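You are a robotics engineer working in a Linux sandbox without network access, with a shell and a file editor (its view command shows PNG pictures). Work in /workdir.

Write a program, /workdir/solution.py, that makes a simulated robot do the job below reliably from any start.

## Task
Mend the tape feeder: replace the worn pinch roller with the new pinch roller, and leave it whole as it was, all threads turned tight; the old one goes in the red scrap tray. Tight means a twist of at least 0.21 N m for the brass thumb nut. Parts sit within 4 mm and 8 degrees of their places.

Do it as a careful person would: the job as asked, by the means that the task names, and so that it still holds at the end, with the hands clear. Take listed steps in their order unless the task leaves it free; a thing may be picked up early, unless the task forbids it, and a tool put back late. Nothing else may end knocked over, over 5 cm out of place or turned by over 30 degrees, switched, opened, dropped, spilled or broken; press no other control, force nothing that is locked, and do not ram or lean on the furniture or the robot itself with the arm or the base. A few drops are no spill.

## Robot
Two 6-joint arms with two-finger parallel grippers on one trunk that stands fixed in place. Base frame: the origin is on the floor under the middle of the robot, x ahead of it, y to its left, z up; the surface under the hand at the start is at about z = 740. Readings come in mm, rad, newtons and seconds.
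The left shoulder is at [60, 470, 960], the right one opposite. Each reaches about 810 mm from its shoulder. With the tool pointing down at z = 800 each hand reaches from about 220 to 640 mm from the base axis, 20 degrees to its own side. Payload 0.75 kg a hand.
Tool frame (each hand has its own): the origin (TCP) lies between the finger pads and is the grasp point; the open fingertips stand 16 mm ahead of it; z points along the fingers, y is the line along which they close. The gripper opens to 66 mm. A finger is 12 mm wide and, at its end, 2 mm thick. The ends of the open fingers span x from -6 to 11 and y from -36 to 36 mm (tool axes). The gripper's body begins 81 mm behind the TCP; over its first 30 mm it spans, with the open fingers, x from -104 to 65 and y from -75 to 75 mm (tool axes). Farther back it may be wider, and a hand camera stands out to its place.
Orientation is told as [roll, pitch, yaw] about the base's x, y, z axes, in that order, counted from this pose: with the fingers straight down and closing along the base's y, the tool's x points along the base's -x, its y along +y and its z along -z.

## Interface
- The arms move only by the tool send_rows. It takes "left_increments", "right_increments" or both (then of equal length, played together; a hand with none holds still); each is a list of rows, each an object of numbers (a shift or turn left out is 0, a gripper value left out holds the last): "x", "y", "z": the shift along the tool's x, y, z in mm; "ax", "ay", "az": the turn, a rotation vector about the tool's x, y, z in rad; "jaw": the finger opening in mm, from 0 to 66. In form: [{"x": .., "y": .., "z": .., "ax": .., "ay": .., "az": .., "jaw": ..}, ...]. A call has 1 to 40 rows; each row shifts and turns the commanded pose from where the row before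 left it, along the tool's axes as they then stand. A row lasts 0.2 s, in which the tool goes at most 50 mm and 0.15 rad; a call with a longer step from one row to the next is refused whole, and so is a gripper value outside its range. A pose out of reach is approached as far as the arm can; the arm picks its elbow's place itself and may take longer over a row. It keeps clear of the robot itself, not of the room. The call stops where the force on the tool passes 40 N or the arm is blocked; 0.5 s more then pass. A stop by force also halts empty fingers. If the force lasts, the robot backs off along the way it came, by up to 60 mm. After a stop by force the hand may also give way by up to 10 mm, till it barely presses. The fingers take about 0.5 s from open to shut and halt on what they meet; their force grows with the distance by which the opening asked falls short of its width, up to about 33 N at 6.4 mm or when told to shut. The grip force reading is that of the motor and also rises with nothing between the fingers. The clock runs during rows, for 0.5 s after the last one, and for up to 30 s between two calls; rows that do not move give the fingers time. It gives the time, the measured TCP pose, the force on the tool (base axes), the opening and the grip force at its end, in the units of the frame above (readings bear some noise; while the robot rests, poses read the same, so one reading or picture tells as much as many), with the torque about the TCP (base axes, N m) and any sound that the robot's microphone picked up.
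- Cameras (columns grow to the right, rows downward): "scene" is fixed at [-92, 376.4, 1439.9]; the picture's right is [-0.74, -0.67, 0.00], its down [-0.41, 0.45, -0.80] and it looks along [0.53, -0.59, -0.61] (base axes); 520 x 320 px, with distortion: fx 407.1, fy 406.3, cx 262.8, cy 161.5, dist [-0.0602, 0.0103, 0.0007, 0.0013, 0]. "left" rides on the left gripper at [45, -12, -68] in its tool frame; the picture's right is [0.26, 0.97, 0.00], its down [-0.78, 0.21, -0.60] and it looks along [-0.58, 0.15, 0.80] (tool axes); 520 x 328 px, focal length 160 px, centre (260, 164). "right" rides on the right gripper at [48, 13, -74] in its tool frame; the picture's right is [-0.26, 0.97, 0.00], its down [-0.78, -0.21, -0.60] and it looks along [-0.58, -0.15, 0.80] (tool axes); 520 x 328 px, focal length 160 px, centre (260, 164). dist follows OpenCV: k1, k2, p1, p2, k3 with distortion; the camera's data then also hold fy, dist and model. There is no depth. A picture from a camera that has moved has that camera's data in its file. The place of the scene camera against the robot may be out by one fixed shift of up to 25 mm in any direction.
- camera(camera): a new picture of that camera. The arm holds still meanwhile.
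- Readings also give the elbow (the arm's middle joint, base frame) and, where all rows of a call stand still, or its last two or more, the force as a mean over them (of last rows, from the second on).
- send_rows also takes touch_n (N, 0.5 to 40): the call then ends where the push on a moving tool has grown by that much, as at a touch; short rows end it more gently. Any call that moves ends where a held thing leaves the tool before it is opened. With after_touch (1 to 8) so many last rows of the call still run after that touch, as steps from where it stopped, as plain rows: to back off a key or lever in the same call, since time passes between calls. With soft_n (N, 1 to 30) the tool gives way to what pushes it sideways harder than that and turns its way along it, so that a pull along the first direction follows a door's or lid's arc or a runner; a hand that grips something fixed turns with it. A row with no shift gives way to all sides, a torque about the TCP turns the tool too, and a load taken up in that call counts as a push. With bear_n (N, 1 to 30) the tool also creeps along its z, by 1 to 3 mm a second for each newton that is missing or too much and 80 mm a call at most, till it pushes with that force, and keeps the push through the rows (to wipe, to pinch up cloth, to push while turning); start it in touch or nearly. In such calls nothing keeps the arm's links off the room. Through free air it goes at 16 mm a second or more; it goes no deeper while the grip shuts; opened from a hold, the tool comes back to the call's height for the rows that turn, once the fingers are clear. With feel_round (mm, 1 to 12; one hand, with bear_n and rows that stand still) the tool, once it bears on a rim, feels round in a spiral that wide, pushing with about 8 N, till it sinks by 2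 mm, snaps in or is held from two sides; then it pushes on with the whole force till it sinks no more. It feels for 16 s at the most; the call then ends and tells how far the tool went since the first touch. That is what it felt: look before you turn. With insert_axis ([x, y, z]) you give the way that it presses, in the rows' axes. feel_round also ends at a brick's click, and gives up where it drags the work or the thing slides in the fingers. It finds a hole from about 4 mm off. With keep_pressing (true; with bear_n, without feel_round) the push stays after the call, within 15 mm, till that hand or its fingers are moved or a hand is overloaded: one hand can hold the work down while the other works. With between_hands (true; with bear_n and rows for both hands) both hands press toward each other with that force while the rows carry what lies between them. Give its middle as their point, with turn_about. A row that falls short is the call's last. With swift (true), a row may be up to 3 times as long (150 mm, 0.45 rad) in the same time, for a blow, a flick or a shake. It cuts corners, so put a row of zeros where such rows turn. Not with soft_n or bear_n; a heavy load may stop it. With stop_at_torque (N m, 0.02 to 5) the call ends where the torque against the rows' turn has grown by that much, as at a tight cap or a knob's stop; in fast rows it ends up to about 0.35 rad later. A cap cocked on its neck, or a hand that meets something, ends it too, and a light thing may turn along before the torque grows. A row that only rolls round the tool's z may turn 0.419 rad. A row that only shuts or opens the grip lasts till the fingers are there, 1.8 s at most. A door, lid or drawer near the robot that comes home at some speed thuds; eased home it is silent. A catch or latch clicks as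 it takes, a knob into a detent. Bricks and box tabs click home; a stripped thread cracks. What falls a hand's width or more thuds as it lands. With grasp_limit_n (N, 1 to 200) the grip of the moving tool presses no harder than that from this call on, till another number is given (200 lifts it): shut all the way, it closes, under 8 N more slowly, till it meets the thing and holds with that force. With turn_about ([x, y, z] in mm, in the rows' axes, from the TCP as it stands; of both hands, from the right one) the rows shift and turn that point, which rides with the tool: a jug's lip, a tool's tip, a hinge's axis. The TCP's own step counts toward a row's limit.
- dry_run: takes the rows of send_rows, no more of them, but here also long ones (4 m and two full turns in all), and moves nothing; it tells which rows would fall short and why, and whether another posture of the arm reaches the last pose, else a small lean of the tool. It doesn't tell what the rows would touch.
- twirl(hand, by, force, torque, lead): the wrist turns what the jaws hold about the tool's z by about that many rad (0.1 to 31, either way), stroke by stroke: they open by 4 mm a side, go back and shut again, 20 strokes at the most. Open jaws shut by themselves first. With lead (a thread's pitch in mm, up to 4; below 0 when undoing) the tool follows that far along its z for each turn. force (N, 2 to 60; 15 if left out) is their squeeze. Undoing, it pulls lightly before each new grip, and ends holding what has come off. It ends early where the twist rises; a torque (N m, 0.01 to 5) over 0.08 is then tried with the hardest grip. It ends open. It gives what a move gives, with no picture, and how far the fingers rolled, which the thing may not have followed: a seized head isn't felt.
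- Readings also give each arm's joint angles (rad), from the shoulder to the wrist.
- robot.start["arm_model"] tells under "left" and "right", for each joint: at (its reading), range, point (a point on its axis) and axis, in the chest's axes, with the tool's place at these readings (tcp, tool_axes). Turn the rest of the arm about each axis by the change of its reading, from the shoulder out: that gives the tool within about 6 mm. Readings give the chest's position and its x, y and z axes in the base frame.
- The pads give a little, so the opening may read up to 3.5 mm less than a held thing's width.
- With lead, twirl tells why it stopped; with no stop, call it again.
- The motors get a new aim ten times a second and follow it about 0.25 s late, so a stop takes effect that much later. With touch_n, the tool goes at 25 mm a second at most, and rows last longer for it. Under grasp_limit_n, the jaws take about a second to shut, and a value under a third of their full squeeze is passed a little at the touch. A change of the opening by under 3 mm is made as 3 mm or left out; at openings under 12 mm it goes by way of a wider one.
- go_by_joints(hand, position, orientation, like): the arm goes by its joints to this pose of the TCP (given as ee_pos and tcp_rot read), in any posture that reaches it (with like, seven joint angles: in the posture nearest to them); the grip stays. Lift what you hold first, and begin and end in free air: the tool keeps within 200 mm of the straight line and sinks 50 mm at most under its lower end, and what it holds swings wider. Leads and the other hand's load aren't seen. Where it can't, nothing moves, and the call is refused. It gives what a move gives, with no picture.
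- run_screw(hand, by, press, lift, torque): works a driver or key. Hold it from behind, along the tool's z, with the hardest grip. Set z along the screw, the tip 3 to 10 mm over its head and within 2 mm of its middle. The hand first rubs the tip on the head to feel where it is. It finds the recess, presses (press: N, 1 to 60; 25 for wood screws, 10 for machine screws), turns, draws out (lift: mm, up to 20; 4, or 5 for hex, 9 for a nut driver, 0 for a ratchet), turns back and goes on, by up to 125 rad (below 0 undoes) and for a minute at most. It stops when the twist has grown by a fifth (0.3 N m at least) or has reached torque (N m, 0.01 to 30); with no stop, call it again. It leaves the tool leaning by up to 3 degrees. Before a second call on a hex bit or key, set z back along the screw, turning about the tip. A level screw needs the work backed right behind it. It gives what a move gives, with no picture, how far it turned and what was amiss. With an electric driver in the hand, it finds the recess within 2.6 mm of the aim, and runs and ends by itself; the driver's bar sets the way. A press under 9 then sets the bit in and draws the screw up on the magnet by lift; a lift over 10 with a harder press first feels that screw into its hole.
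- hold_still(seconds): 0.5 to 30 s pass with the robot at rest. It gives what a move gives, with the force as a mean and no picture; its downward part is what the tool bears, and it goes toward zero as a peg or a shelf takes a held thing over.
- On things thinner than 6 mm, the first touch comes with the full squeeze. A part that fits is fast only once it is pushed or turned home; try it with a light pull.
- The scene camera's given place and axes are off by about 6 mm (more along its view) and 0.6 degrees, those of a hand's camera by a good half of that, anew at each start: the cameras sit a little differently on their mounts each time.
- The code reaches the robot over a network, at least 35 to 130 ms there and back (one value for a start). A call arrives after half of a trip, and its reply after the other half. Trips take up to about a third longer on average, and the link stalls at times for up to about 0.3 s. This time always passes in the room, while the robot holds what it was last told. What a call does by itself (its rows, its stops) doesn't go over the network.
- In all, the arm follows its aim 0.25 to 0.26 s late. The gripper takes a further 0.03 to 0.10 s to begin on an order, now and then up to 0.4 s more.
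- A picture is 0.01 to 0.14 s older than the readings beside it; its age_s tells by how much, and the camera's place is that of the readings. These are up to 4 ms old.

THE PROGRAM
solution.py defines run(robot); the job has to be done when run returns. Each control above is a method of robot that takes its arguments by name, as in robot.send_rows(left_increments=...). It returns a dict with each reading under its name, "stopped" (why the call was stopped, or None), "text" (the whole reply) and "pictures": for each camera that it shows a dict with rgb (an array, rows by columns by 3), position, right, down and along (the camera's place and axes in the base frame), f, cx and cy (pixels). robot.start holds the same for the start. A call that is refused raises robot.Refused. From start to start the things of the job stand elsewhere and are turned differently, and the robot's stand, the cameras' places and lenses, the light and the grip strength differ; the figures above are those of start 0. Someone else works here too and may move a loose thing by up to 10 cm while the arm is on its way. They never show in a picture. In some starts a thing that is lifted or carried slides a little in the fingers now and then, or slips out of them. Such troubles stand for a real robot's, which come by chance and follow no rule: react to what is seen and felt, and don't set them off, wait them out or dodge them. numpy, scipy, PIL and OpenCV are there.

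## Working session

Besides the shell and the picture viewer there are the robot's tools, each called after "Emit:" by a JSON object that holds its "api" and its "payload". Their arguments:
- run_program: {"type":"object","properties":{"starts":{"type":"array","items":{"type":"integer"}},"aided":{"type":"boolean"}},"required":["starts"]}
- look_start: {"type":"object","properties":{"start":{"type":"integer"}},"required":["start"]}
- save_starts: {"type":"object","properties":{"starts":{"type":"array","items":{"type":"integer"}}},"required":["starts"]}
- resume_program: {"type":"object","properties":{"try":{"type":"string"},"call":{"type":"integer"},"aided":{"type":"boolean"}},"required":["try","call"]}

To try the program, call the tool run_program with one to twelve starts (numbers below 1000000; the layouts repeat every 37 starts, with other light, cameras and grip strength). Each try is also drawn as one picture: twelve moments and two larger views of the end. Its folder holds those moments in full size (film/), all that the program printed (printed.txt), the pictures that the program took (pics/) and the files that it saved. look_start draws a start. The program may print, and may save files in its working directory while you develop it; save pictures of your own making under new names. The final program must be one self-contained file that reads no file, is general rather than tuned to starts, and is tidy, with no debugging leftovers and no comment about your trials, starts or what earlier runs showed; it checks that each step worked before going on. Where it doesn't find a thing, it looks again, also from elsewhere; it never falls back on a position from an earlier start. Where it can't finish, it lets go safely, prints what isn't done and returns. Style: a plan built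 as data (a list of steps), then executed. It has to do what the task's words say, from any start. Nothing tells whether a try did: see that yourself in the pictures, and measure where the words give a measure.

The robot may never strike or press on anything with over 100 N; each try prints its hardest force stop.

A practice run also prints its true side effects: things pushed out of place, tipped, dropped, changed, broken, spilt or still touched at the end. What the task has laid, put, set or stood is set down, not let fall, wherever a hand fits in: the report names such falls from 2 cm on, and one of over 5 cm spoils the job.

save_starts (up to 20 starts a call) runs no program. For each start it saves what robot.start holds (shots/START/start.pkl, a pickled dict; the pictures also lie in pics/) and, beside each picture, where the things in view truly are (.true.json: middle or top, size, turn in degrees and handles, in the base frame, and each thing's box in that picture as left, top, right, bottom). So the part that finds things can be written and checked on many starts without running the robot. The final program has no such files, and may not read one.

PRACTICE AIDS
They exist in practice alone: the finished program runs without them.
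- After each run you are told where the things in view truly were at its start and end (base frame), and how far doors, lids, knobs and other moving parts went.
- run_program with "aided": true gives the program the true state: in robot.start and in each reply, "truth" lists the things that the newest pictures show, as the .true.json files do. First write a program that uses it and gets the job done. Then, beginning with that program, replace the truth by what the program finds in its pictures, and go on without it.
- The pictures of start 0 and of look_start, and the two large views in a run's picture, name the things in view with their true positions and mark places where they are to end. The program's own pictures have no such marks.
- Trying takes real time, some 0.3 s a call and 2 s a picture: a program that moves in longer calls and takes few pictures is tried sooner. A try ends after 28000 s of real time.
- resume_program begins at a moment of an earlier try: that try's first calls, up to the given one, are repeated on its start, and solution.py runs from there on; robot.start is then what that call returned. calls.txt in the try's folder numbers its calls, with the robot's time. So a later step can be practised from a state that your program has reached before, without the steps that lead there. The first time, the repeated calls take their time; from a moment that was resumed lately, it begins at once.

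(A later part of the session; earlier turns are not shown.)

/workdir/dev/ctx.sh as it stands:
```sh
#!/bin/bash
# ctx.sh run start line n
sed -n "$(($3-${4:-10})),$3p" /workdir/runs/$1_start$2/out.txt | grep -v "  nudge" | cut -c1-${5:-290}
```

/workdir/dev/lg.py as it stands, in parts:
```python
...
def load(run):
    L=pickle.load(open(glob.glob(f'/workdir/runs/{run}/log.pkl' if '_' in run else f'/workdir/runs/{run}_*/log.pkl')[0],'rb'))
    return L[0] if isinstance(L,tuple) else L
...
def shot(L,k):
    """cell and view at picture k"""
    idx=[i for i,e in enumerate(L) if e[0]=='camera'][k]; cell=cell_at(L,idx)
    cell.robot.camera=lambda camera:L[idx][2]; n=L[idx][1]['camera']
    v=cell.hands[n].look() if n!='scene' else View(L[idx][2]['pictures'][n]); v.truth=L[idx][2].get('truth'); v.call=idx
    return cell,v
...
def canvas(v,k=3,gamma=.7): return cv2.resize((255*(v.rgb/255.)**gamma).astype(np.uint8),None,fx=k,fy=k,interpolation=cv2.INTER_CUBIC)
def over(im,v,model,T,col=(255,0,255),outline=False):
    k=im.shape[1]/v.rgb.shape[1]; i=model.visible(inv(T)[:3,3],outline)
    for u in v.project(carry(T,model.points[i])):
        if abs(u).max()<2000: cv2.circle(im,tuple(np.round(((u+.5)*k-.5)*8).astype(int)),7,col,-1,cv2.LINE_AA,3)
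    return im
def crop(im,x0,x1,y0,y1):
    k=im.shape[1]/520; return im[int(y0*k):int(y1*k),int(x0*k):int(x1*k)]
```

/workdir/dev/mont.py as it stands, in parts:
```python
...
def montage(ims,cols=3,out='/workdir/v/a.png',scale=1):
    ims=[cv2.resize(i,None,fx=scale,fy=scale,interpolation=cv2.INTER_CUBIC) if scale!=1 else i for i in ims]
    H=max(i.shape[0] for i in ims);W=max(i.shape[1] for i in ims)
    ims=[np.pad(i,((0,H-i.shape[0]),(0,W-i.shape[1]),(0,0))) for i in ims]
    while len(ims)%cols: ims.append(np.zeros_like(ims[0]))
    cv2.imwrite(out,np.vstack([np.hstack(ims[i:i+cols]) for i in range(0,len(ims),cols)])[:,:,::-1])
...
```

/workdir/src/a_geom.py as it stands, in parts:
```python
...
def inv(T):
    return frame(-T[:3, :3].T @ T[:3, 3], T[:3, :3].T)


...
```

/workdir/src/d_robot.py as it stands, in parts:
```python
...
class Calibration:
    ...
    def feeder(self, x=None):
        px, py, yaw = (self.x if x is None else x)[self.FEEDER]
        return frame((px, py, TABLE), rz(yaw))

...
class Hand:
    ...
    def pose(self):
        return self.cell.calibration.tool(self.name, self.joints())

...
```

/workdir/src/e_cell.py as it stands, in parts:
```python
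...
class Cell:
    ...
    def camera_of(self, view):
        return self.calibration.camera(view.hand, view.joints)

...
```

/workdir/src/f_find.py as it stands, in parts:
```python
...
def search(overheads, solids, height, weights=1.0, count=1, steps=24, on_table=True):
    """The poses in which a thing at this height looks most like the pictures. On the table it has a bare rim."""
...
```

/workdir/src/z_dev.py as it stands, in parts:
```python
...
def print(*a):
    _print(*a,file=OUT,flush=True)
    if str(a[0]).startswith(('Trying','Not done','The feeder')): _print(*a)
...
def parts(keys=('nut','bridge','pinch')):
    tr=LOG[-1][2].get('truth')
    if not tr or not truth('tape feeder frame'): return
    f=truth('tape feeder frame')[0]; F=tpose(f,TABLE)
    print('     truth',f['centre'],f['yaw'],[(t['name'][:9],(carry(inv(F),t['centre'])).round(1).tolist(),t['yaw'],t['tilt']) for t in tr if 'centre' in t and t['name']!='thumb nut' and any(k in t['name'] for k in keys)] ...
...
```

```bash
cd /workdir/dev; sed -n '365,436p' ../runs/027_start28/out.txt | grep "fit\|pic" | cut -c1-100 | tail -22; sed -n '803,860p' ../runs/027_start28/out.txt | grep -A14 WAY | cut -c1-200; cat > t19.py <<'E'
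from lg import *
import re
L=load('027_start28'); ims=[]
idx=[i for i,e in enumerate(L) if e[0]=='camera']
for call in (475,570):
    ks=[k for k,i in enumerate(idx) if i<call][-2:]
    for k in ks:
        c,v=shot(L,k); im=canvas(v,3)
        for t,col in ((c.parts['new roller'],(255,0,255)),(c.rest,(0,0,255))): over(im,v,t.model,inv(c.camera_of(v))@t.pose,col)
        ims.append(crop(im,130,390,40,230)); print(k,[(t['name'],t['centre'],t['yaw']) for t in v.truth if t['name'] in('roller rest','new pinch roller','tape feeder frame')],c.rest.pose[:2,3],c.parts['new roller'].pose[:3,3],c.calibration.feeder()[:2,3])
montage(ims,2)
E
python3 t19.py
```

```text
  [pic 53 call 280 right]
  [pic 54 call 283 right]
  [pic 55 call 286 right]
     fit 14 share 0.33 [-3.3 -7.1 -3.4] [-2.5  1.3 -0.4]
     fit 14 share 0.35 [-3.4 -3.5  1. ] [-3.2  2.4 -1.4]
     fit 14 share 0.29 [-5.5 -7.  -5.9] [-1.9  1.6  0.6]
     fit 14 share 0.30 [ 0.9 -3.5 -5. ] [-1.6  0.  -0.4]
     fit 14 share 0.40 [ 3.1 -1.9 -0.9] [-0.3 -0.5 -0.4]
     fit 14 share 0.45 [ 6.4  0.3 -3.3] [ 0.2 -0.9 -0.9]
     fit 14 share 0.28 [ 0.5  0.7 -0.3] [ 2.1 -0.1  0. ]
     fit 14 share 0.25 [-2.6 -1.7  5.4] [-1.3 -2.3 -0.5]
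     fit 14 share 0.32 [-1.1 -1.8 -1.2] [ 0.3 -0.1 -0.6]
  [pic 56 call 289 right]
     fit 14 share 0.35 [-6.5 -1.8  0.3] [0.2 0.1 0.2]
  [pic 57 call 292 right]
     fit 14 share 0.37 [-6.3 -2.1  1. ] [-0.5 -0.1  0.4]
  [pic 58 call 295 right]
     fit 14 share 0.34 [-6.8 -2.6  0.2] [-0.3  0.1  0.1]
  [pic 59 call 298 right]
     fit 14 share 0.35 [-5.6 -2.8 -0.7] [-0.4 -0.   0. ]
  [pic 60 call 301 right]
     fit 14 share 0.32 [-7.5 -2.1  0.3] [ 0.2 -0.1  0.3]
  WAY new pinch roller right lean 29 direct
  travel r t 908.3 inF [ 141.4 -160.9   80. ] miss [-1.8 -1.8 -5.4] [-0.8  0.3 -0.2] lag [ -5  -6  -2  14  -5 -17] q6 2.19 F [1.7, 1.2, 3.1] [-0.15, 0.11, 0.01] jaw 54.0 0.1
  [pic 134 call 608 right]
     truth [363.0, -52.0, 794.0] -120.0 [('new pinch', [-147.4, 157.4, 18.0], -92.0, 0), ('pressure ', [11.5, 234.1, 11.0], -90.0, 0), ('brass thu', [-212.5, -71.9, 6.0], -117.0, 0), ('brass thu', [10
     fit 2 share 0.81 [0.5 3.1 0.8] [ 0.  -0.  -2.8]
  [pic 135 call 610 right]
     truth [363.0, -52.0, 794.0] -120.0 [('new pinch', [-147.4, 157.4, 18.0], -92.0, 0), ('pressure ', [11.5, 234.1, 11.0], -90.0, 0), ('brass thu', [-212.5, -71.9, 6.0], -117.0, 0), ('brass thu', [10
     fit 2 share 0.85 [-0.5 -0.3 -0.2] [-0.  -0.6  0.1]
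      nudge r t 911.6 inF [ 143.7 -163.6   34.3] miss [ 4.9 -1.2  3.2] [ 0.8 -0.4 -1.1] lag [  8   0   7   1   9 -12] q6 2.27 F [13.5, 8.4, 9.0] [0.0, 0.69, -0.01] jaw 52.9 0.0
      nudge r t 912.4 inF [ 139.6 -160.5   26.9] miss [ 0.3 -3.1 -4.2] [-0.4  0.5 -0.1] lag [ 6 -8  6  2 -2 -6] q6 2.25 F [-6.5, -7.7, 6.9] [0.16, -0.03, -0.03] jaw 53.4 0.0
      nudge r t 913.2 inF [ 140.2 -158.3   28.6] miss [-1.4 -1.5 -2.5] [-0.3  0.4  0. ] lag [  4 -56  -1  -2  -4  -1] q6 2.25 F [13.6, 12.9, -4.5] [-0.14, 0.08, -0.02] jaw 54.0 0.1
      nudge r t 914.0 inF [ 142.7 -158.7   32.7] miss [0.2 0.4 1.6] [ 0.1 -0.1  0.1] lag [  4 -28 -10  -2  -3   1] q6 2.25 F [-7.3, -8.3, 0.6] [0.17, -0.12, -0.01] jaw 54.0 0.1
  settle r t 914.0 inF [ 142.7 -158.7   32.7] miss [0.2 0.4 1.6] [ 0.1 -0.1  0.1] lag [  4 -28 -10  -2  -3   1] q6 2.25 F [-7.3, -8.3, 0.6] [0.17, -0.12, -0.01] jaw 54.0 0.1
99 [('tape feeder frame', [363.0, -52.0, 794.0], -120.0), ('new pinch roller', [572.0, -4.0, 758.0], -92.0), ('roller rest', [525.0, 50.0, 755.0], -90.0)] [516.  48.] [563.45  -4.48 758.01] [353.98 -44.47]
100 [('tape feeder frame', [363.0, -52.0, 794.0], -120.0), ('new pinch roller', [572.0, -4.0, 758.0], -92.0), ('roller rest', [525.0, 50.0, 755.0], -90.0)] [516.  48.] [563.    -4.   758.68] [353.98 -44.47]
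122 [('tape feeder frame', [363.0, -52.0, 794.0], -120.0), ('new pinch roller', [573.0, -3.0, 758.0], -92.0), ('roller rest', [522.0, 50.0, 755.0], -92.0)] [516.  48.] [564.47  -3.97 759.51] [354.47 -47.61]
123 [('tape feeder frame', [363.0, -52.0, 794.0], -120.0), ('new pinch roller', [573.0, -3.0, 758.0], -92.0), ('roller rest', [522.0, 50.0, 755.0], -92.0)] [516.  48.] [564.78  -3.84 758.29] [354.47 -47.61]
```

View /workdir/v/a.png

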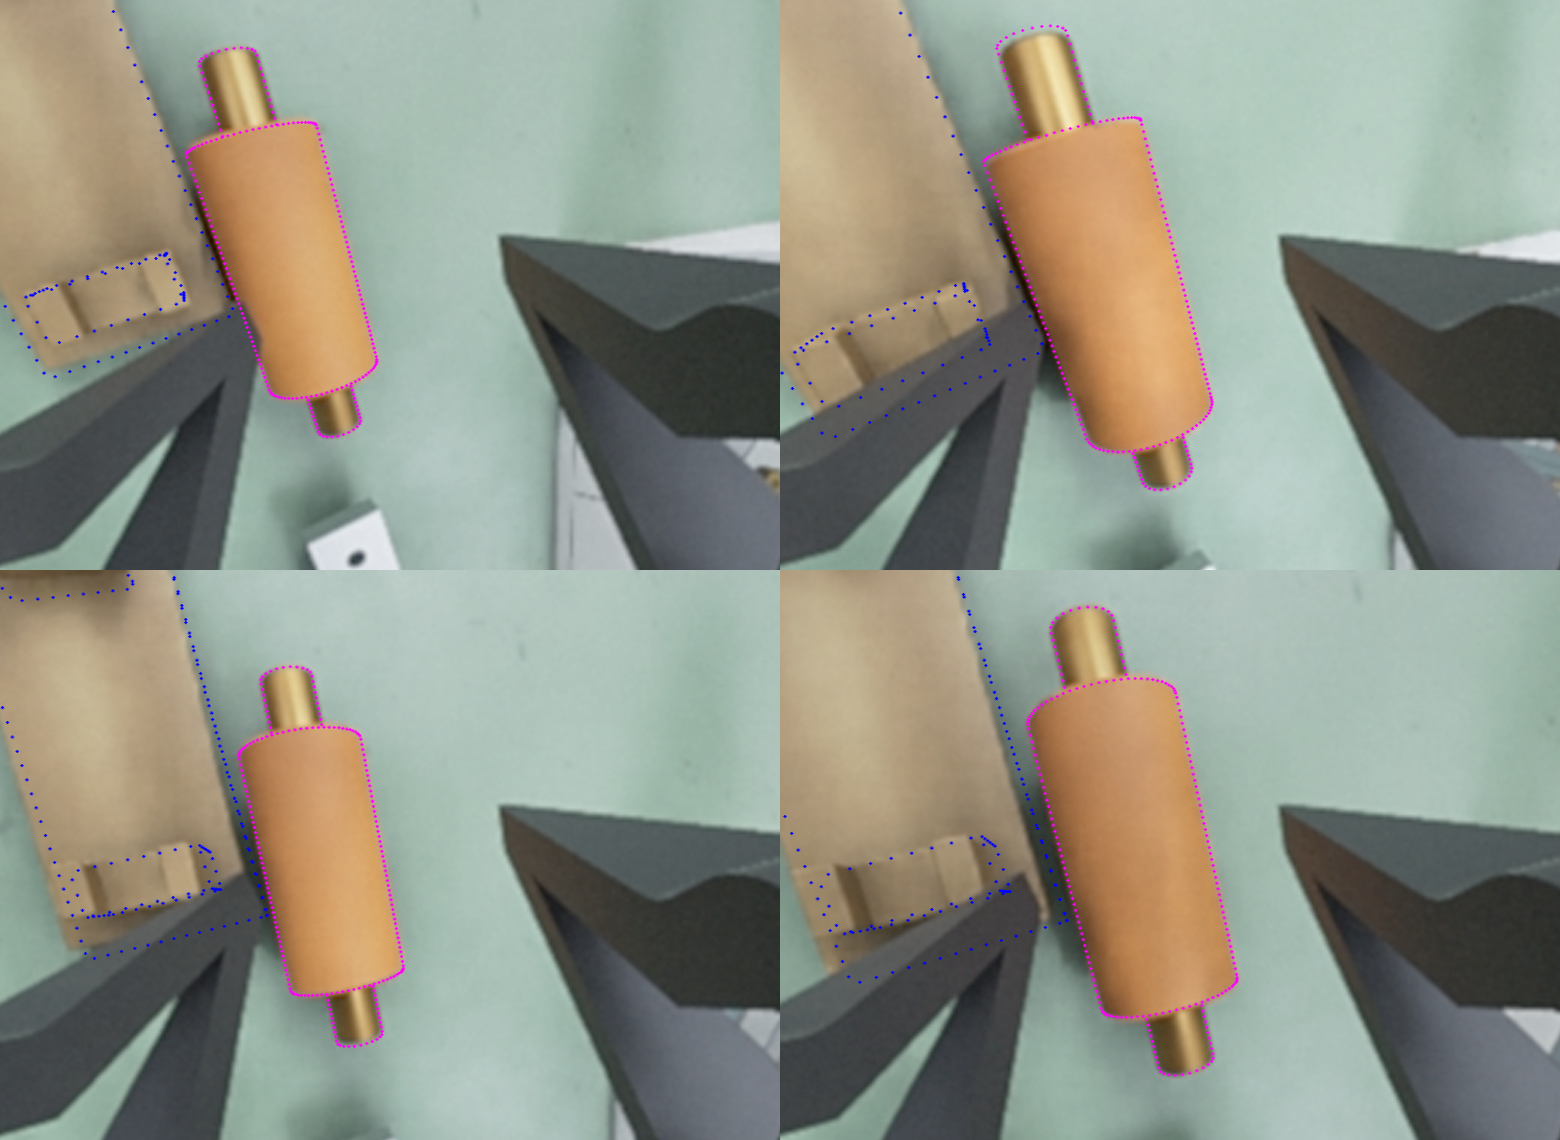

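```bash
cd /workdir/dev; ./ctx.sh 027 26 984 26 230; echo; grep -h "fit 9 share" ../runs/019_*/out.txt ../runs/020_*/out.txt ../runs/027_*/out.txt | awk '{print $4}' | sort | tr '\n' ' '; echo; python3 - <<'E'
import glob,re,numpy as np
A=[];B=[]
for f in glob.glob('/workdir/runs/02[07]_*/out.txt'):
    T=open(f).read(); T=T[T.find('MARK 8'):]
    for m in re.finditer(r'turn (\S+)>(\S+) h (\S+) twist (\S+)',T):
        if float(m.group(3))>0.45: A.append(float(m.group(4)))
    L=T.split('\n')
    for i,l in enumerate(L):
        if l.startswith('  lower') and any('seen thumb' in x for x in L[i:i+7]):
            m=re.search(r'inF \[(.*?)\] miss \[(.*?)\].*F \[(.*?)\].*jaw (\S+)',l); tr=[x for x in L[i:i+4] if 'truth' in x]
            B.append((m.group(2).split()[2],m.group(1),m.group(3).split()[2],m.group(4),[(a,b) for a,b in re.findall(r"'brass thu', \[(.*?)\], \S+ (\d+)",tr[0]) if float(a.split()[2])>105] if tr else '',f[14:25]))
print(np.percentile(A,[0,1,5,50,95,99,100]))
for b in sorted(B)[::-1][:14]: print(*b)
print(len(B))
E
```

```text
  settle r t 990.3 inF [ -24.2 -135.2   19. ] miss [-0.8  0.5  1.6] [-0.   0.2  0.2] lag [ -3  -5   2  -2 -12   3] q6 0.25 F [-1.6, -0.5, 10.4] [0.11, 0.21, 0.13] jaw 45.4 0.1
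  lift True r t 993.7 inF [ -23.6 -134.3   25.2] miss [0. 0. 0.] [0. 0. 0.] lag [ -1 -56  -4  -2  -8   4] q6 0.25 F [-1.1, 0.0, -4.5] [0.12, -0.15, -0.04] jaw 26.2 33.1
  [pic 92 call 749 right]
     truth [378.0, -118.0, 794.0] -100.0 [('new pinch', [-1.0, -0.2, 66.0], -100.0, 13), ('pressure ', [-0.0, 0.0, 86.0], -99.0, 0), ('brass thu', [25.2, 133.4, 13.0], -142.0, 1), ('brass thu', [70.0, 0.2, 103.0], -102.0, 0), ('wo
     fit 2 share 0.72 [-0.3 -0.5  0.9] [-0.  -0.5  0. ]
     grip True [-0.5 -0.5 14.1] z axis [ 0.01  0.   -1.  ]
  travel r t 998.8 inF [ 68.5   0.3 162.8] miss [ 0.  -1.2 -0.3] [ 0.1 -0.2  0. ] lag [  3 -43 -11   1   3  -3] q6 -0.45 F [8.8, 10.5, -0.5] [-0.19, 0.07, -0.02] jaw 26.2 32.9
  [pic 93 call 753 right]
     truth [378.0, -118.0, 794.0] -100.0 [('new pinch', [-1.0, -0.2, 66.0], -100.0, 13), ('pressure ', [-0.0, 0.0, 86.0], -99.0, 0), ('brass thu', [-66.1, 0.5, 151.0], -84.0, 1), ('brass thu', [70.0, 0.2, 103.0], -102.0, 0), ('wor
     fit 21 share 0.61 [0.8 1.7 1. ] [-0.2  0.2  0.1]
     fit 2 share 0.71 [ 0.5 -0.2 -0.7] [ 0.   1.3 -0. ]
     grip True [-1.  -0.7 14.8] z axis [-0.01  0.   -1.  ]
  settle r t 1000.5 inF [ 69.2  -0.2 137.5] miss [0.9 0.2 1.7] [-0.2 -0.2  0.1] lag [  2 -10   8   6 -11  -3] q6 -0.46 F [1.4, 1.6, 2.5] [-0.15, 0.08, 0.01] jaw 26.2 32.8
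  [pic 94 call 755 right]
     truth [378.0, -118.0, 794.0] -100.0 [('new pinch', [-1.0, -0.2, 66.0], -100.0, 13), ('pressure ', [-0.0, 0.0, 86.0], -99.0, 0), ('brass thu', [-67.9, -0.8, 126.0], -84.0, 1), ('brass thu', [70.0, 0.2, 103.0], -102.0, 0), ('wo
     fit 21 share 0.62 [-0.5 -0.3  0.6] [-0.2  0.3 -0.1]
     fit 2 share 0.82 [-0.3  0.1  0.3] [ 0.2  0.  -0. ]
     grip True [-0.7 -0.7 14.4] z axis [-0.01 -0.   -1.  ]
  settle r t 1001.6 inF [ 69.3   0.8 130.5] miss [-0.1  0.2 -0.5] [ 0.1 -0.   0.1] lag [ 0 -6 -1  0 -2  3] q6 -0.46 F [2.0, 1.3, 2.5] [-0.19, 0.05, 0.03] jaw 26.2 33.2
      step r t 1002.5 inF [ 69.6   0.8 128. ] miss [ 0.   0.5 -0.5] [ 0.1 -0.   0.1] lag [ 0 -8  0  0 -3  3] q6 -0.46 F [2.3, 2.3, 2.4] [-0.17, 0.08, 0.05] jaw 26.2 33.3
      step r t 1003.3 inF [ 68.9   0.8 125.5] miss [-0.1 -0.2 -0.5] [ 0.1 -0.   0.2] lag [-1 -5 -4  0 -1  5] q6 -0.46 F [-0.5, 1.4, 3.1] [-0.17, 0.05, 0.0] jaw 26.2 32.7
      step r t 1004.1 inF [ 69.    0.7 125.4] miss [ 0.  -0.2  1.9] [ 0.1 -0.   0.1] lag [-1 -3 -4  0 -7  8] q6 -0.46 F [-5.8, -7.0, 5.2] [0.02, -0.08, 0.03] jaw 26.2 33.0
      step r t 1005.2 inF [ 69.    0.6 125.4] miss [ 0.1 -0.2  3.9] [ 0.1 -0.   0. ] lag [ -1  -1   3   0 -12   6] q6 -0.46 F [-2.4, -3.9, 7.9] [-0.17, 0.09, 0.0] jaw 26.2 33.2
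  lower r t 1005.2 inF [ 69.    0.6 125.4] miss [ 0.1 -0.2  4.9] [ 0.1 -0.   0. ] lag [ -1  -1   3   0 -12   6] q6 -0.46 F [-2.4, -3.9, 7.9] [-0.17, 0.09, 0.0] jaw 26.2 33.2

0.23 0.39 0.39 0.40 0.40 0.42 0.44 0.45 0.45 0.48 0.48 0.48 0.50 0.51 0.52 0.52 0.52 0.52 0.53 0.53 0.55 0.56 0.60 
[-0.1  -0.06 -0.02  0.04  0.09  0.11  0.18]
5. -70.9  -0.4 127.8 12.4 26.2 [('-71.2, -0.2, 109.0', '0')] 020_start21
4.9  69.    0.6 125.4 7.9 26.2 [('-65.6, -2.4, 110.0', '41')] 027_start26
4.7 -71.2   0.6 128.3 7.5 26.2 [('-70.2, -0.1, 109.0', '0')] 020_start13
4. -64.5   5.1 129.8 9.7 26.2 [('-70.2, 0.4, 109.0', '0')] 027_start19
3.7  72.   -0.4 121.8 13.9 26.7 [('70.6, -0.8, 109.0', '0')] 027_start32
3.  68.7  -0.6 121.5 3.8 27.0 [('-69.8, -0.0, 109.0', '0')] 027_start24
2.9 -69.7  -0.1 122.4 10.3 26.6 [('-70.2, -1.0, 109.0', '0')] 027_start31
2.7  68.7  -1.4 124.7 8.9 26.2 [('70.2, 1.1, 109.0', '0')] 020_start13
2.7  67.6   0.5 123.  2.8 26.2 [('-70.8, 0.4, 109.0', '0')] 020_start20
2.5  70.6  -0.2 122.  -7.0 27.0 [('70.0, 0.5, 109.0', '0')] 027_start25
2.4  70.9   0.6 121.1 11.8 26.3 [('70.1, 0.0, 109.0', '0')] 027_start17
2.3 -69.9   0.  122.  14.3 26.2 [('70.0, -1.1, 109.0', '0')] 020_start18
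2.3  69.9   0.4 122.2 8.8 26.9 [('70.3, -0.1, 109.0', '0')] 020_start16
2.3  67.9   1.5 122.5 9.8 26.6 [('-69.9, 0.5, 109.0', '0')] 027_start30
41
```

```bash
cd /workdir/src; wc -l *.py; cat mk; cat a_geom.py b_shapes.py
```

```text
  158 a_geom.py
  155 b_shapes.py
  144 c_vision.py
  275 d_robot.py
  177 e_cell.py
  203 f_find.py
  125 g_ways.py
  341 h_steps.py
  199 i_plan.py
    1 x1.py
  110 z_dev.py
 1888 total
#!/bin/bash
cd /workdir/src; cat [a-i]_*.py z_dev.py $1 > ../solution.py; python3 -c "import ast;ast.parse(open('/workdir/solution.py').read())"
"""Mends the tape feeder: swaps its pinch roller and closes it up again.

Lengths are in mm and angles in rad. Poses are 4 x 4 matrices.
"""
import copy
import functools
import itertools

import cv2
import numpy as np
from scipy.spatial.transform import Rotation

TABLE = 740.0
HANDS = ("left", "right")


# ---------------------------------------------------------------- geometry

def turn(vector):
    return Rotation.from_rotvec(vector).as_matrix()


def rx(a):
    c, s = np.cos(a), np.sin(a)
    return np.array([[1.0, 0, 0], [0, c, -s], [0, s, c]])


def ry(a):
    c, s = np.cos(a), np.sin(a)
    return np.array([[c, 0, s], [0, 1.0, 0], [-s, 0, c]])


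def rz(a):
    c, s = np.cos(a), np.sin(a)
    return np.array([[c, -s, 0], [s, c, 0], [0, 0, 1.0]])


def frame(place=(0, 0, 0), axes=np.eye(3)):
    T = np.eye(4)
    T[:3, :3], T[:3, 3] = axes, place
    return T


def shift(x=0, y=0, z=0):
    return frame((x, y, z))


def raised(T, dz):
    return shift(z=dz) @ T


def inv(T):
    return frame(-T[:3, :3].T @ T[:3, 3], T[:3, :3].T)


def carry(T, points):
    return np.asarray(points) @ T[:3, :3].T + T[:3, 3]


def at_height(places, z):
    return np.concatenate([places, np.full((*np.shape(places)[:-1], 1), z)], -1)


def lean_of(T):
    """The angle between a pose's z axis and the upright, either way up."""
    return np.arccos(min(1, abs(T[2, 2])))


def levelled(T):
    return frame(T[:3, 3], rz(bearing(T[:3, 0])))


def resting(T):
    """A pose that was seen, taken as level unless it clearly is not."""
    return levelled(T) if lean_of(T) < 0.08 else T


def from_vector(v):
    return frame(v[:3], turn(v[3:]))


def to_vector(T):
    return np.r_[T[:3, 3], Rotation.from_matrix(T[:3, :3]).as_rotvec()]


def wrap(a, period=2 * np.pi):
    return (a + period / 2) % period - period / 2


def bearing(v):
    return np.arctan2(v[1], v[0])


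def norm(v):
    return np.linalg.norm(v, axis=-1)


def slopes(f, x, steps):
    """Jacobian of f at x by forward differences."""
    f0 = f(x)
    return np.stack([(f(x + d) - f0) / d.sum() for d in np.eye(len(x)) * steps], -1)


# -------------------------------------------------------------- kinematics

DOWN = np.diag([-1.0, 1, -1])
SIDE = {"left": -1, "right": 1}
SHOULDER = {h: np.array([60.0, -470.0 * s, 960.0]) for h, s in SIDE.items()}
UPPER_ARM = np.array([60.0, 0, 300.0])
FOREARM, WRIST = 300.0, 199.8


def forward(hand, q):
    s = SIDE[hand]
    swing = rz(s * q[0])
    forearm = swing @ ry(q[1] + q[2])
    axes = forearm @ rz(s * q[3]) @ ry(q[4]) @ rz(s * q[5])
    place = SHOULDER[hand] + swing @ ry(q[1]) @ UPPER_ARM + forearm[:, 2] * FOREARM + axes[:, 2] * WRIST
    return frame(place, axes)


def wrist_of(hand, T):
    return T[:3, 3] - T[:3, 2] * WRIST - SHOULDER[hand]


def inverse(hand, T, roll=0.0):
    """Joint angles for a tool pose, the last one taken nearest to roll."""
    s, w = SIDE[hand], wrist_of(hand, T)
    upper, crank = norm(UPPER_ARM), np.arctan2(UPPER_ARM[0], UPPER_ARM[2])
    bend = np.arccos(np.clip((w @ w - upper ** 2 - FOREARM ** 2) / (2 * upper * FOREARM), -1, 1))
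    lift = np.arctan2(norm(w[:2]), w[2]) - np.arctan2(FOREARM * np.sin(bend), upper + FOREARM * np.cos(bend))
    M = (rz(bearing(w)) @ ry(lift + bend)).T @ T[:3, :3]
    last = s * np.arctan2(M[2, 1], -M[2, 0])
    return np.array([s * bearing(w), lift - crank, bend + crank, s * bearing(M[:, 2]),
                     np.arccos(np.clip(M[2, 2], -1, 1)), roll + wrap(last - roll)])


def course(hand, start, end, count):
    """Tool poses on the way between two sets of joint angles; the wrist goes round the shoulder."""
    def spread(q):
        w = wrist_of(hand, forward(hand, q))
        return np.array([q[0], norm(w[:2]), w[2], q[3], q[1] + q[2] + q[4], q[5]])

    def pose(c):
        wrist = SHOULDER[hand] + rz(SIDE[hand] * c[0]) @ (c[1], 0, c[2])
        q = inverse(hand, frame(wrist + (0, 0, WRIST)))
        return forward(hand, [*q[:3], c[3], c[4] - q[1] - q[2], c[5]])

    return [pose(c) for c in np.linspace(spread(start), spread(end), count + 1)]


def gravity_levers(q):
    """Rough share of the arm's weight that each joint bears."""
    elbow = UPPER_ARM[0] * np.cos(q[1]) + UPPER_ARM[2] * np.sin(q[1])
    wrist, tool = FOREARM * np.sin(q[1] + q[2]), 100 * np.sin(q[1] + q[2] + q[4])
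    return np.array([0, 1.6 * elbow + 1.2 * wrist + 0.8 * tool, 1.2 * wrist + 0.8 * tool, 0, 0.8 * tool, 0]) / 600


# ------------------------------------------------------------------ shapes

class Solid:
    """Convex body spanned between two rings of corners."""

    def __init__(self, A, B, paint, smooth=False):
        A, B = np.array(A, float), np.array(B, float)
        n, middle = len(A), (A.mean(0) + B.mean(0)) / 2

        def outward(N, P):
            return N / norm(N)[:, None] * np.sign(np.sum(N * (P - middle), 1))[:, None]

        sides = outward(np.cross(np.roll(A, -1, 0) - A, B - A), A)
        U, V = [np.tile(outward(np.cross(X[1] - X[0], X[2] - X[1])[None], X[:1]), (n, 1)) for X in (A, B)]
        self.normals = np.vstack([sides, U[:1], V[:1]])
        self.offsets = np.sum(self.normals * np.vstack([A, A[:1], B[:1]]), 1)
        self.starts, self.ends = np.vstack([A, B, A]), np.vstack([np.roll(A, -1, 0), np.roll(B, -1, 0), B])
        self.face1, self.face2 = np.vstack([sides] * 3), np.vstack([U, V, np.roll(sides, 1, 0)])
        self.smooth = np.r_[np.zeros(2 * n, bool), np.full(n, smooth)]
        self.corners, self.paint = np.vstack([A, B]), paint

    def moved(self, T):
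        return Solid(*np.split(carry(T, self.corners), 2), self.paint, self.smooth[-1])

    def distance(self, points):
        """How far the points lie outside the nearest face; below zero inside."""
        return (points @ self.normals.T - self.offsets).max(-1)


def prism(outline, axis, span, paint, smooth=False):
    rings = [np.roll(np.c_[np.array(outline, float), np.full(len(outline), float(w))], axis + 1, 1) for w in span]
    return Solid(*rings, paint, smooth)


def box(x, y, z, paint):
    return prism([(x[0], y[0]), (x[1], y[0]), (x[1], y[1]), (x[0], y[1])], 2, z, paint)


def rod(middle, radius, axis, span, paint, n=24):
    a, r = np.arange(n) * 2 * np.pi / n, radius / (1 - (np.pi / n) ** 2 / 3)
    return prism(np.c_[middle[0] + r * np.cos(a), middle[1] + r * np.sin(a)], axis, span, paint, True)


class Model:
    """Solids with points sampled along their edges."""

    def __init__(self, solids, gap=3.0):
        def joined(key):
            return np.concatenate([getattr(s, key) for s in solids])

        a, b = joined("starts"), joined("ends")
        length = norm(b - a)
        counts = np.maximum(1, np.round(length / gap)).astype(int)
        edge = np.repeat(np.arange(len(a)), counts)
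        part = np.concatenate([(np.arange(k) + 0.5) / k for k in counts])
        self.solids = solids
        self.points = a[edge] + (b - a)[edge] * part[:, None]
        self.tangents = ((b - a) / length[:, None])[edge]
        self.face1, self.face2, self.smooth = joined("face1")[edge], joined("face2")[edge], joined("smooth")[edge]
        self.owner = np.repeat(np.arange(len(solids)), [len(s.starts) for s in solids])[edge]

    def hides(self, points, eye, owner=None):
        rays = (eye - points) / norm(eye - points)[:, None]
        hidden = np.zeros(len(points), bool)
        for i, solid in enumerate(self.solids):
            rate = rays @ solid.normals.T
            t = (solid.offsets - points @ solid.normals.T) / np.where(abs(rate) < 1e-9, 1e-9, rate)
            enter, leave = np.where(rate < 0, t, -1e9).max(1), np.where(rate >= 0, t, 1e9).min(1)
            hit = leave > np.maximum(enter, 0) + 0.3
            hidden |= hit if owner is None else hit & (owner != i)
        return hidden

    def visible(self, eye, outline_only=False):
        front1, front2 = [np.sum((eye - self.points) * n, 1) > 0 for n in (self.face1, self.face2)]
        i = np.flatnonzero(np.where(self.smooth | outline_only, front1 != front2, front1 | front2))
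        return i[~self.hides(self.points[i], eye, self.owner[i])]


# The feeder's own frame lies on the table under its middle, with x along the bridge.
POST_X, STUD_TOP, CHEEK_TOP = 70.0, 108.0, 81.4
LEDGES = (11.5, 45.9, CHEEK_TOP, 97.0)


def frame_solids():
    solids = [box((-87.2, 87.2), (-56.8, 56.8), (0, 11.5), "blue"), rod((0, 32), 16, 0, (-35, 35), "steel")]
    for s in (-1, 1):
        for t in (-1, 1):
            cheek = [(8.5, 11.5), (33.8, 11.5), (33.8, 49.4), (22, CHEEK_TOP), (9.8, CHEEK_TOP), (8.5, 76)]
            solids.append(prism(np.multiply(cheek, (t, 1)), 0, (s * 38.1, s * 51.8), "blue"))
        solids.append(box((-38.1, 38.1), (s * 21, s * 54.9), (44, 45.9), "white"))
        solids.append(rod((s * POST_X, 0), 7.8, 2, (11.5, 87.1), "steel"))
        solids.append(rod((s * POST_X, 0), 2.9, 2, (87.1, STUD_TOP - 0.7), "steel", 12))
    return solids


def nut_solids():
    return [rod((0, 0), 13.7, 2, (-6, 6), "brass"), rod((0, 0), 3.2, 2, (-6.05, 6.05), "hole", 16)]


def bridge_solids():
    solids = [box((-84.9, 84.9), (-14, 14), (-5, 5), "white")]
    for s in (-1, 1):
        solids.append(rod((s * POST_X, 0), 3.4, 2, (-5.05, 5.05), "hole", 16))
        solids.append(box((s * 39, s * 51), (-7, 7), (-17, -5), "steel"))
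    return solids


def roller_solids(paint):
    return [rod((0, 0), 17.9, 0, (-35.2, 35.2), paint), rod((0, 0), 7.4, 0, (-55, 55), "brass")]


def tray_solids():
    solids = [box((-84, 84), (-59, 59), (0, 4), "red")]
    for s in (-1, 1):
        solids.append(prism([(s * 51, 0), (s * 56, 0), (s * 66, 38), (s * 61, 38)], 0, (-85, 85), "red"))
        solids.append(prism([(0, s * 76), (0, s * 81), (38, s * 91), (38, s * 86)], 1, (-60, 60), "red"))
        solids.append(box((-92, 92), (s * 61, s * 72), (36, 41), "red"))
        solids.append(box((s * 86, s * 97), (-67, 67), (36, 41), "red"))
    return solids


def rest_solids():
    forks = [box((s * 39, s * 51), (-16, 16), (6, 30), "wood") for s in (-1, 1)]
    return [box((-62.5, 62.5), (-27.5, 27.5), (0, 6), "wood"), *forks]


def leaflet_solids():
    return [box((-210, 210), (-96, 96), (0, 2), "paper"), prism([(-96, 0), (96, 0), (60, 265)], 0, (-210, 210), "paper")]


def finger_ring(opening, side, back, extra=0.0):
    """The four corners of a finger's cross-section, so far back from its end."""
    x = (-1.45 - 0.358 * back, 8.26 + 0.203 * back)
    y = (opening / 2 + 0.08 + 0.099 * back, opening / 2 + 1.88 + 0.437 * back + extra)
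    return [(x[i], side * y[j], 16 - back) for i, j in ((0, 0), (1, 0), (1, 1), (0, 1))]


def finger_solids(opening, near=(0, 0.0), far=(40, 0.0)):
    return [Solid(finger_ring(opening, s, *near), finger_ring(opening, s, *far), "black") for s in (-1, 1)]


def knuckle_solids(opening):
    return finger_solids(opening, (38, 0), (52, 10)) + finger_solids(opening, (52, 10), (85, 4))


def gripper_points(opening):
    """Points on the outside of the fingers, and points on the gripper's body and camera."""
    fingers = [finger_ring(opening, s, back, 7 * (back > 45)) for s in (-1, 1) for back in (0, 8, 16, 26, 38, 55, 75)]
    x, y = np.mgrid[-104:65:11j, -75:75:9j].reshape(2, -1)
    return np.concatenate(fingers), np.vstack([np.c_[x, y, np.full(len(x), -81)], [(62, 0, -60)]])


ROBOT_FRONT = [box((-200, 165), (-700, 700), (600, 890), "black"), box((-200, 130), (-700, 700), (890, 980), "black")]
```

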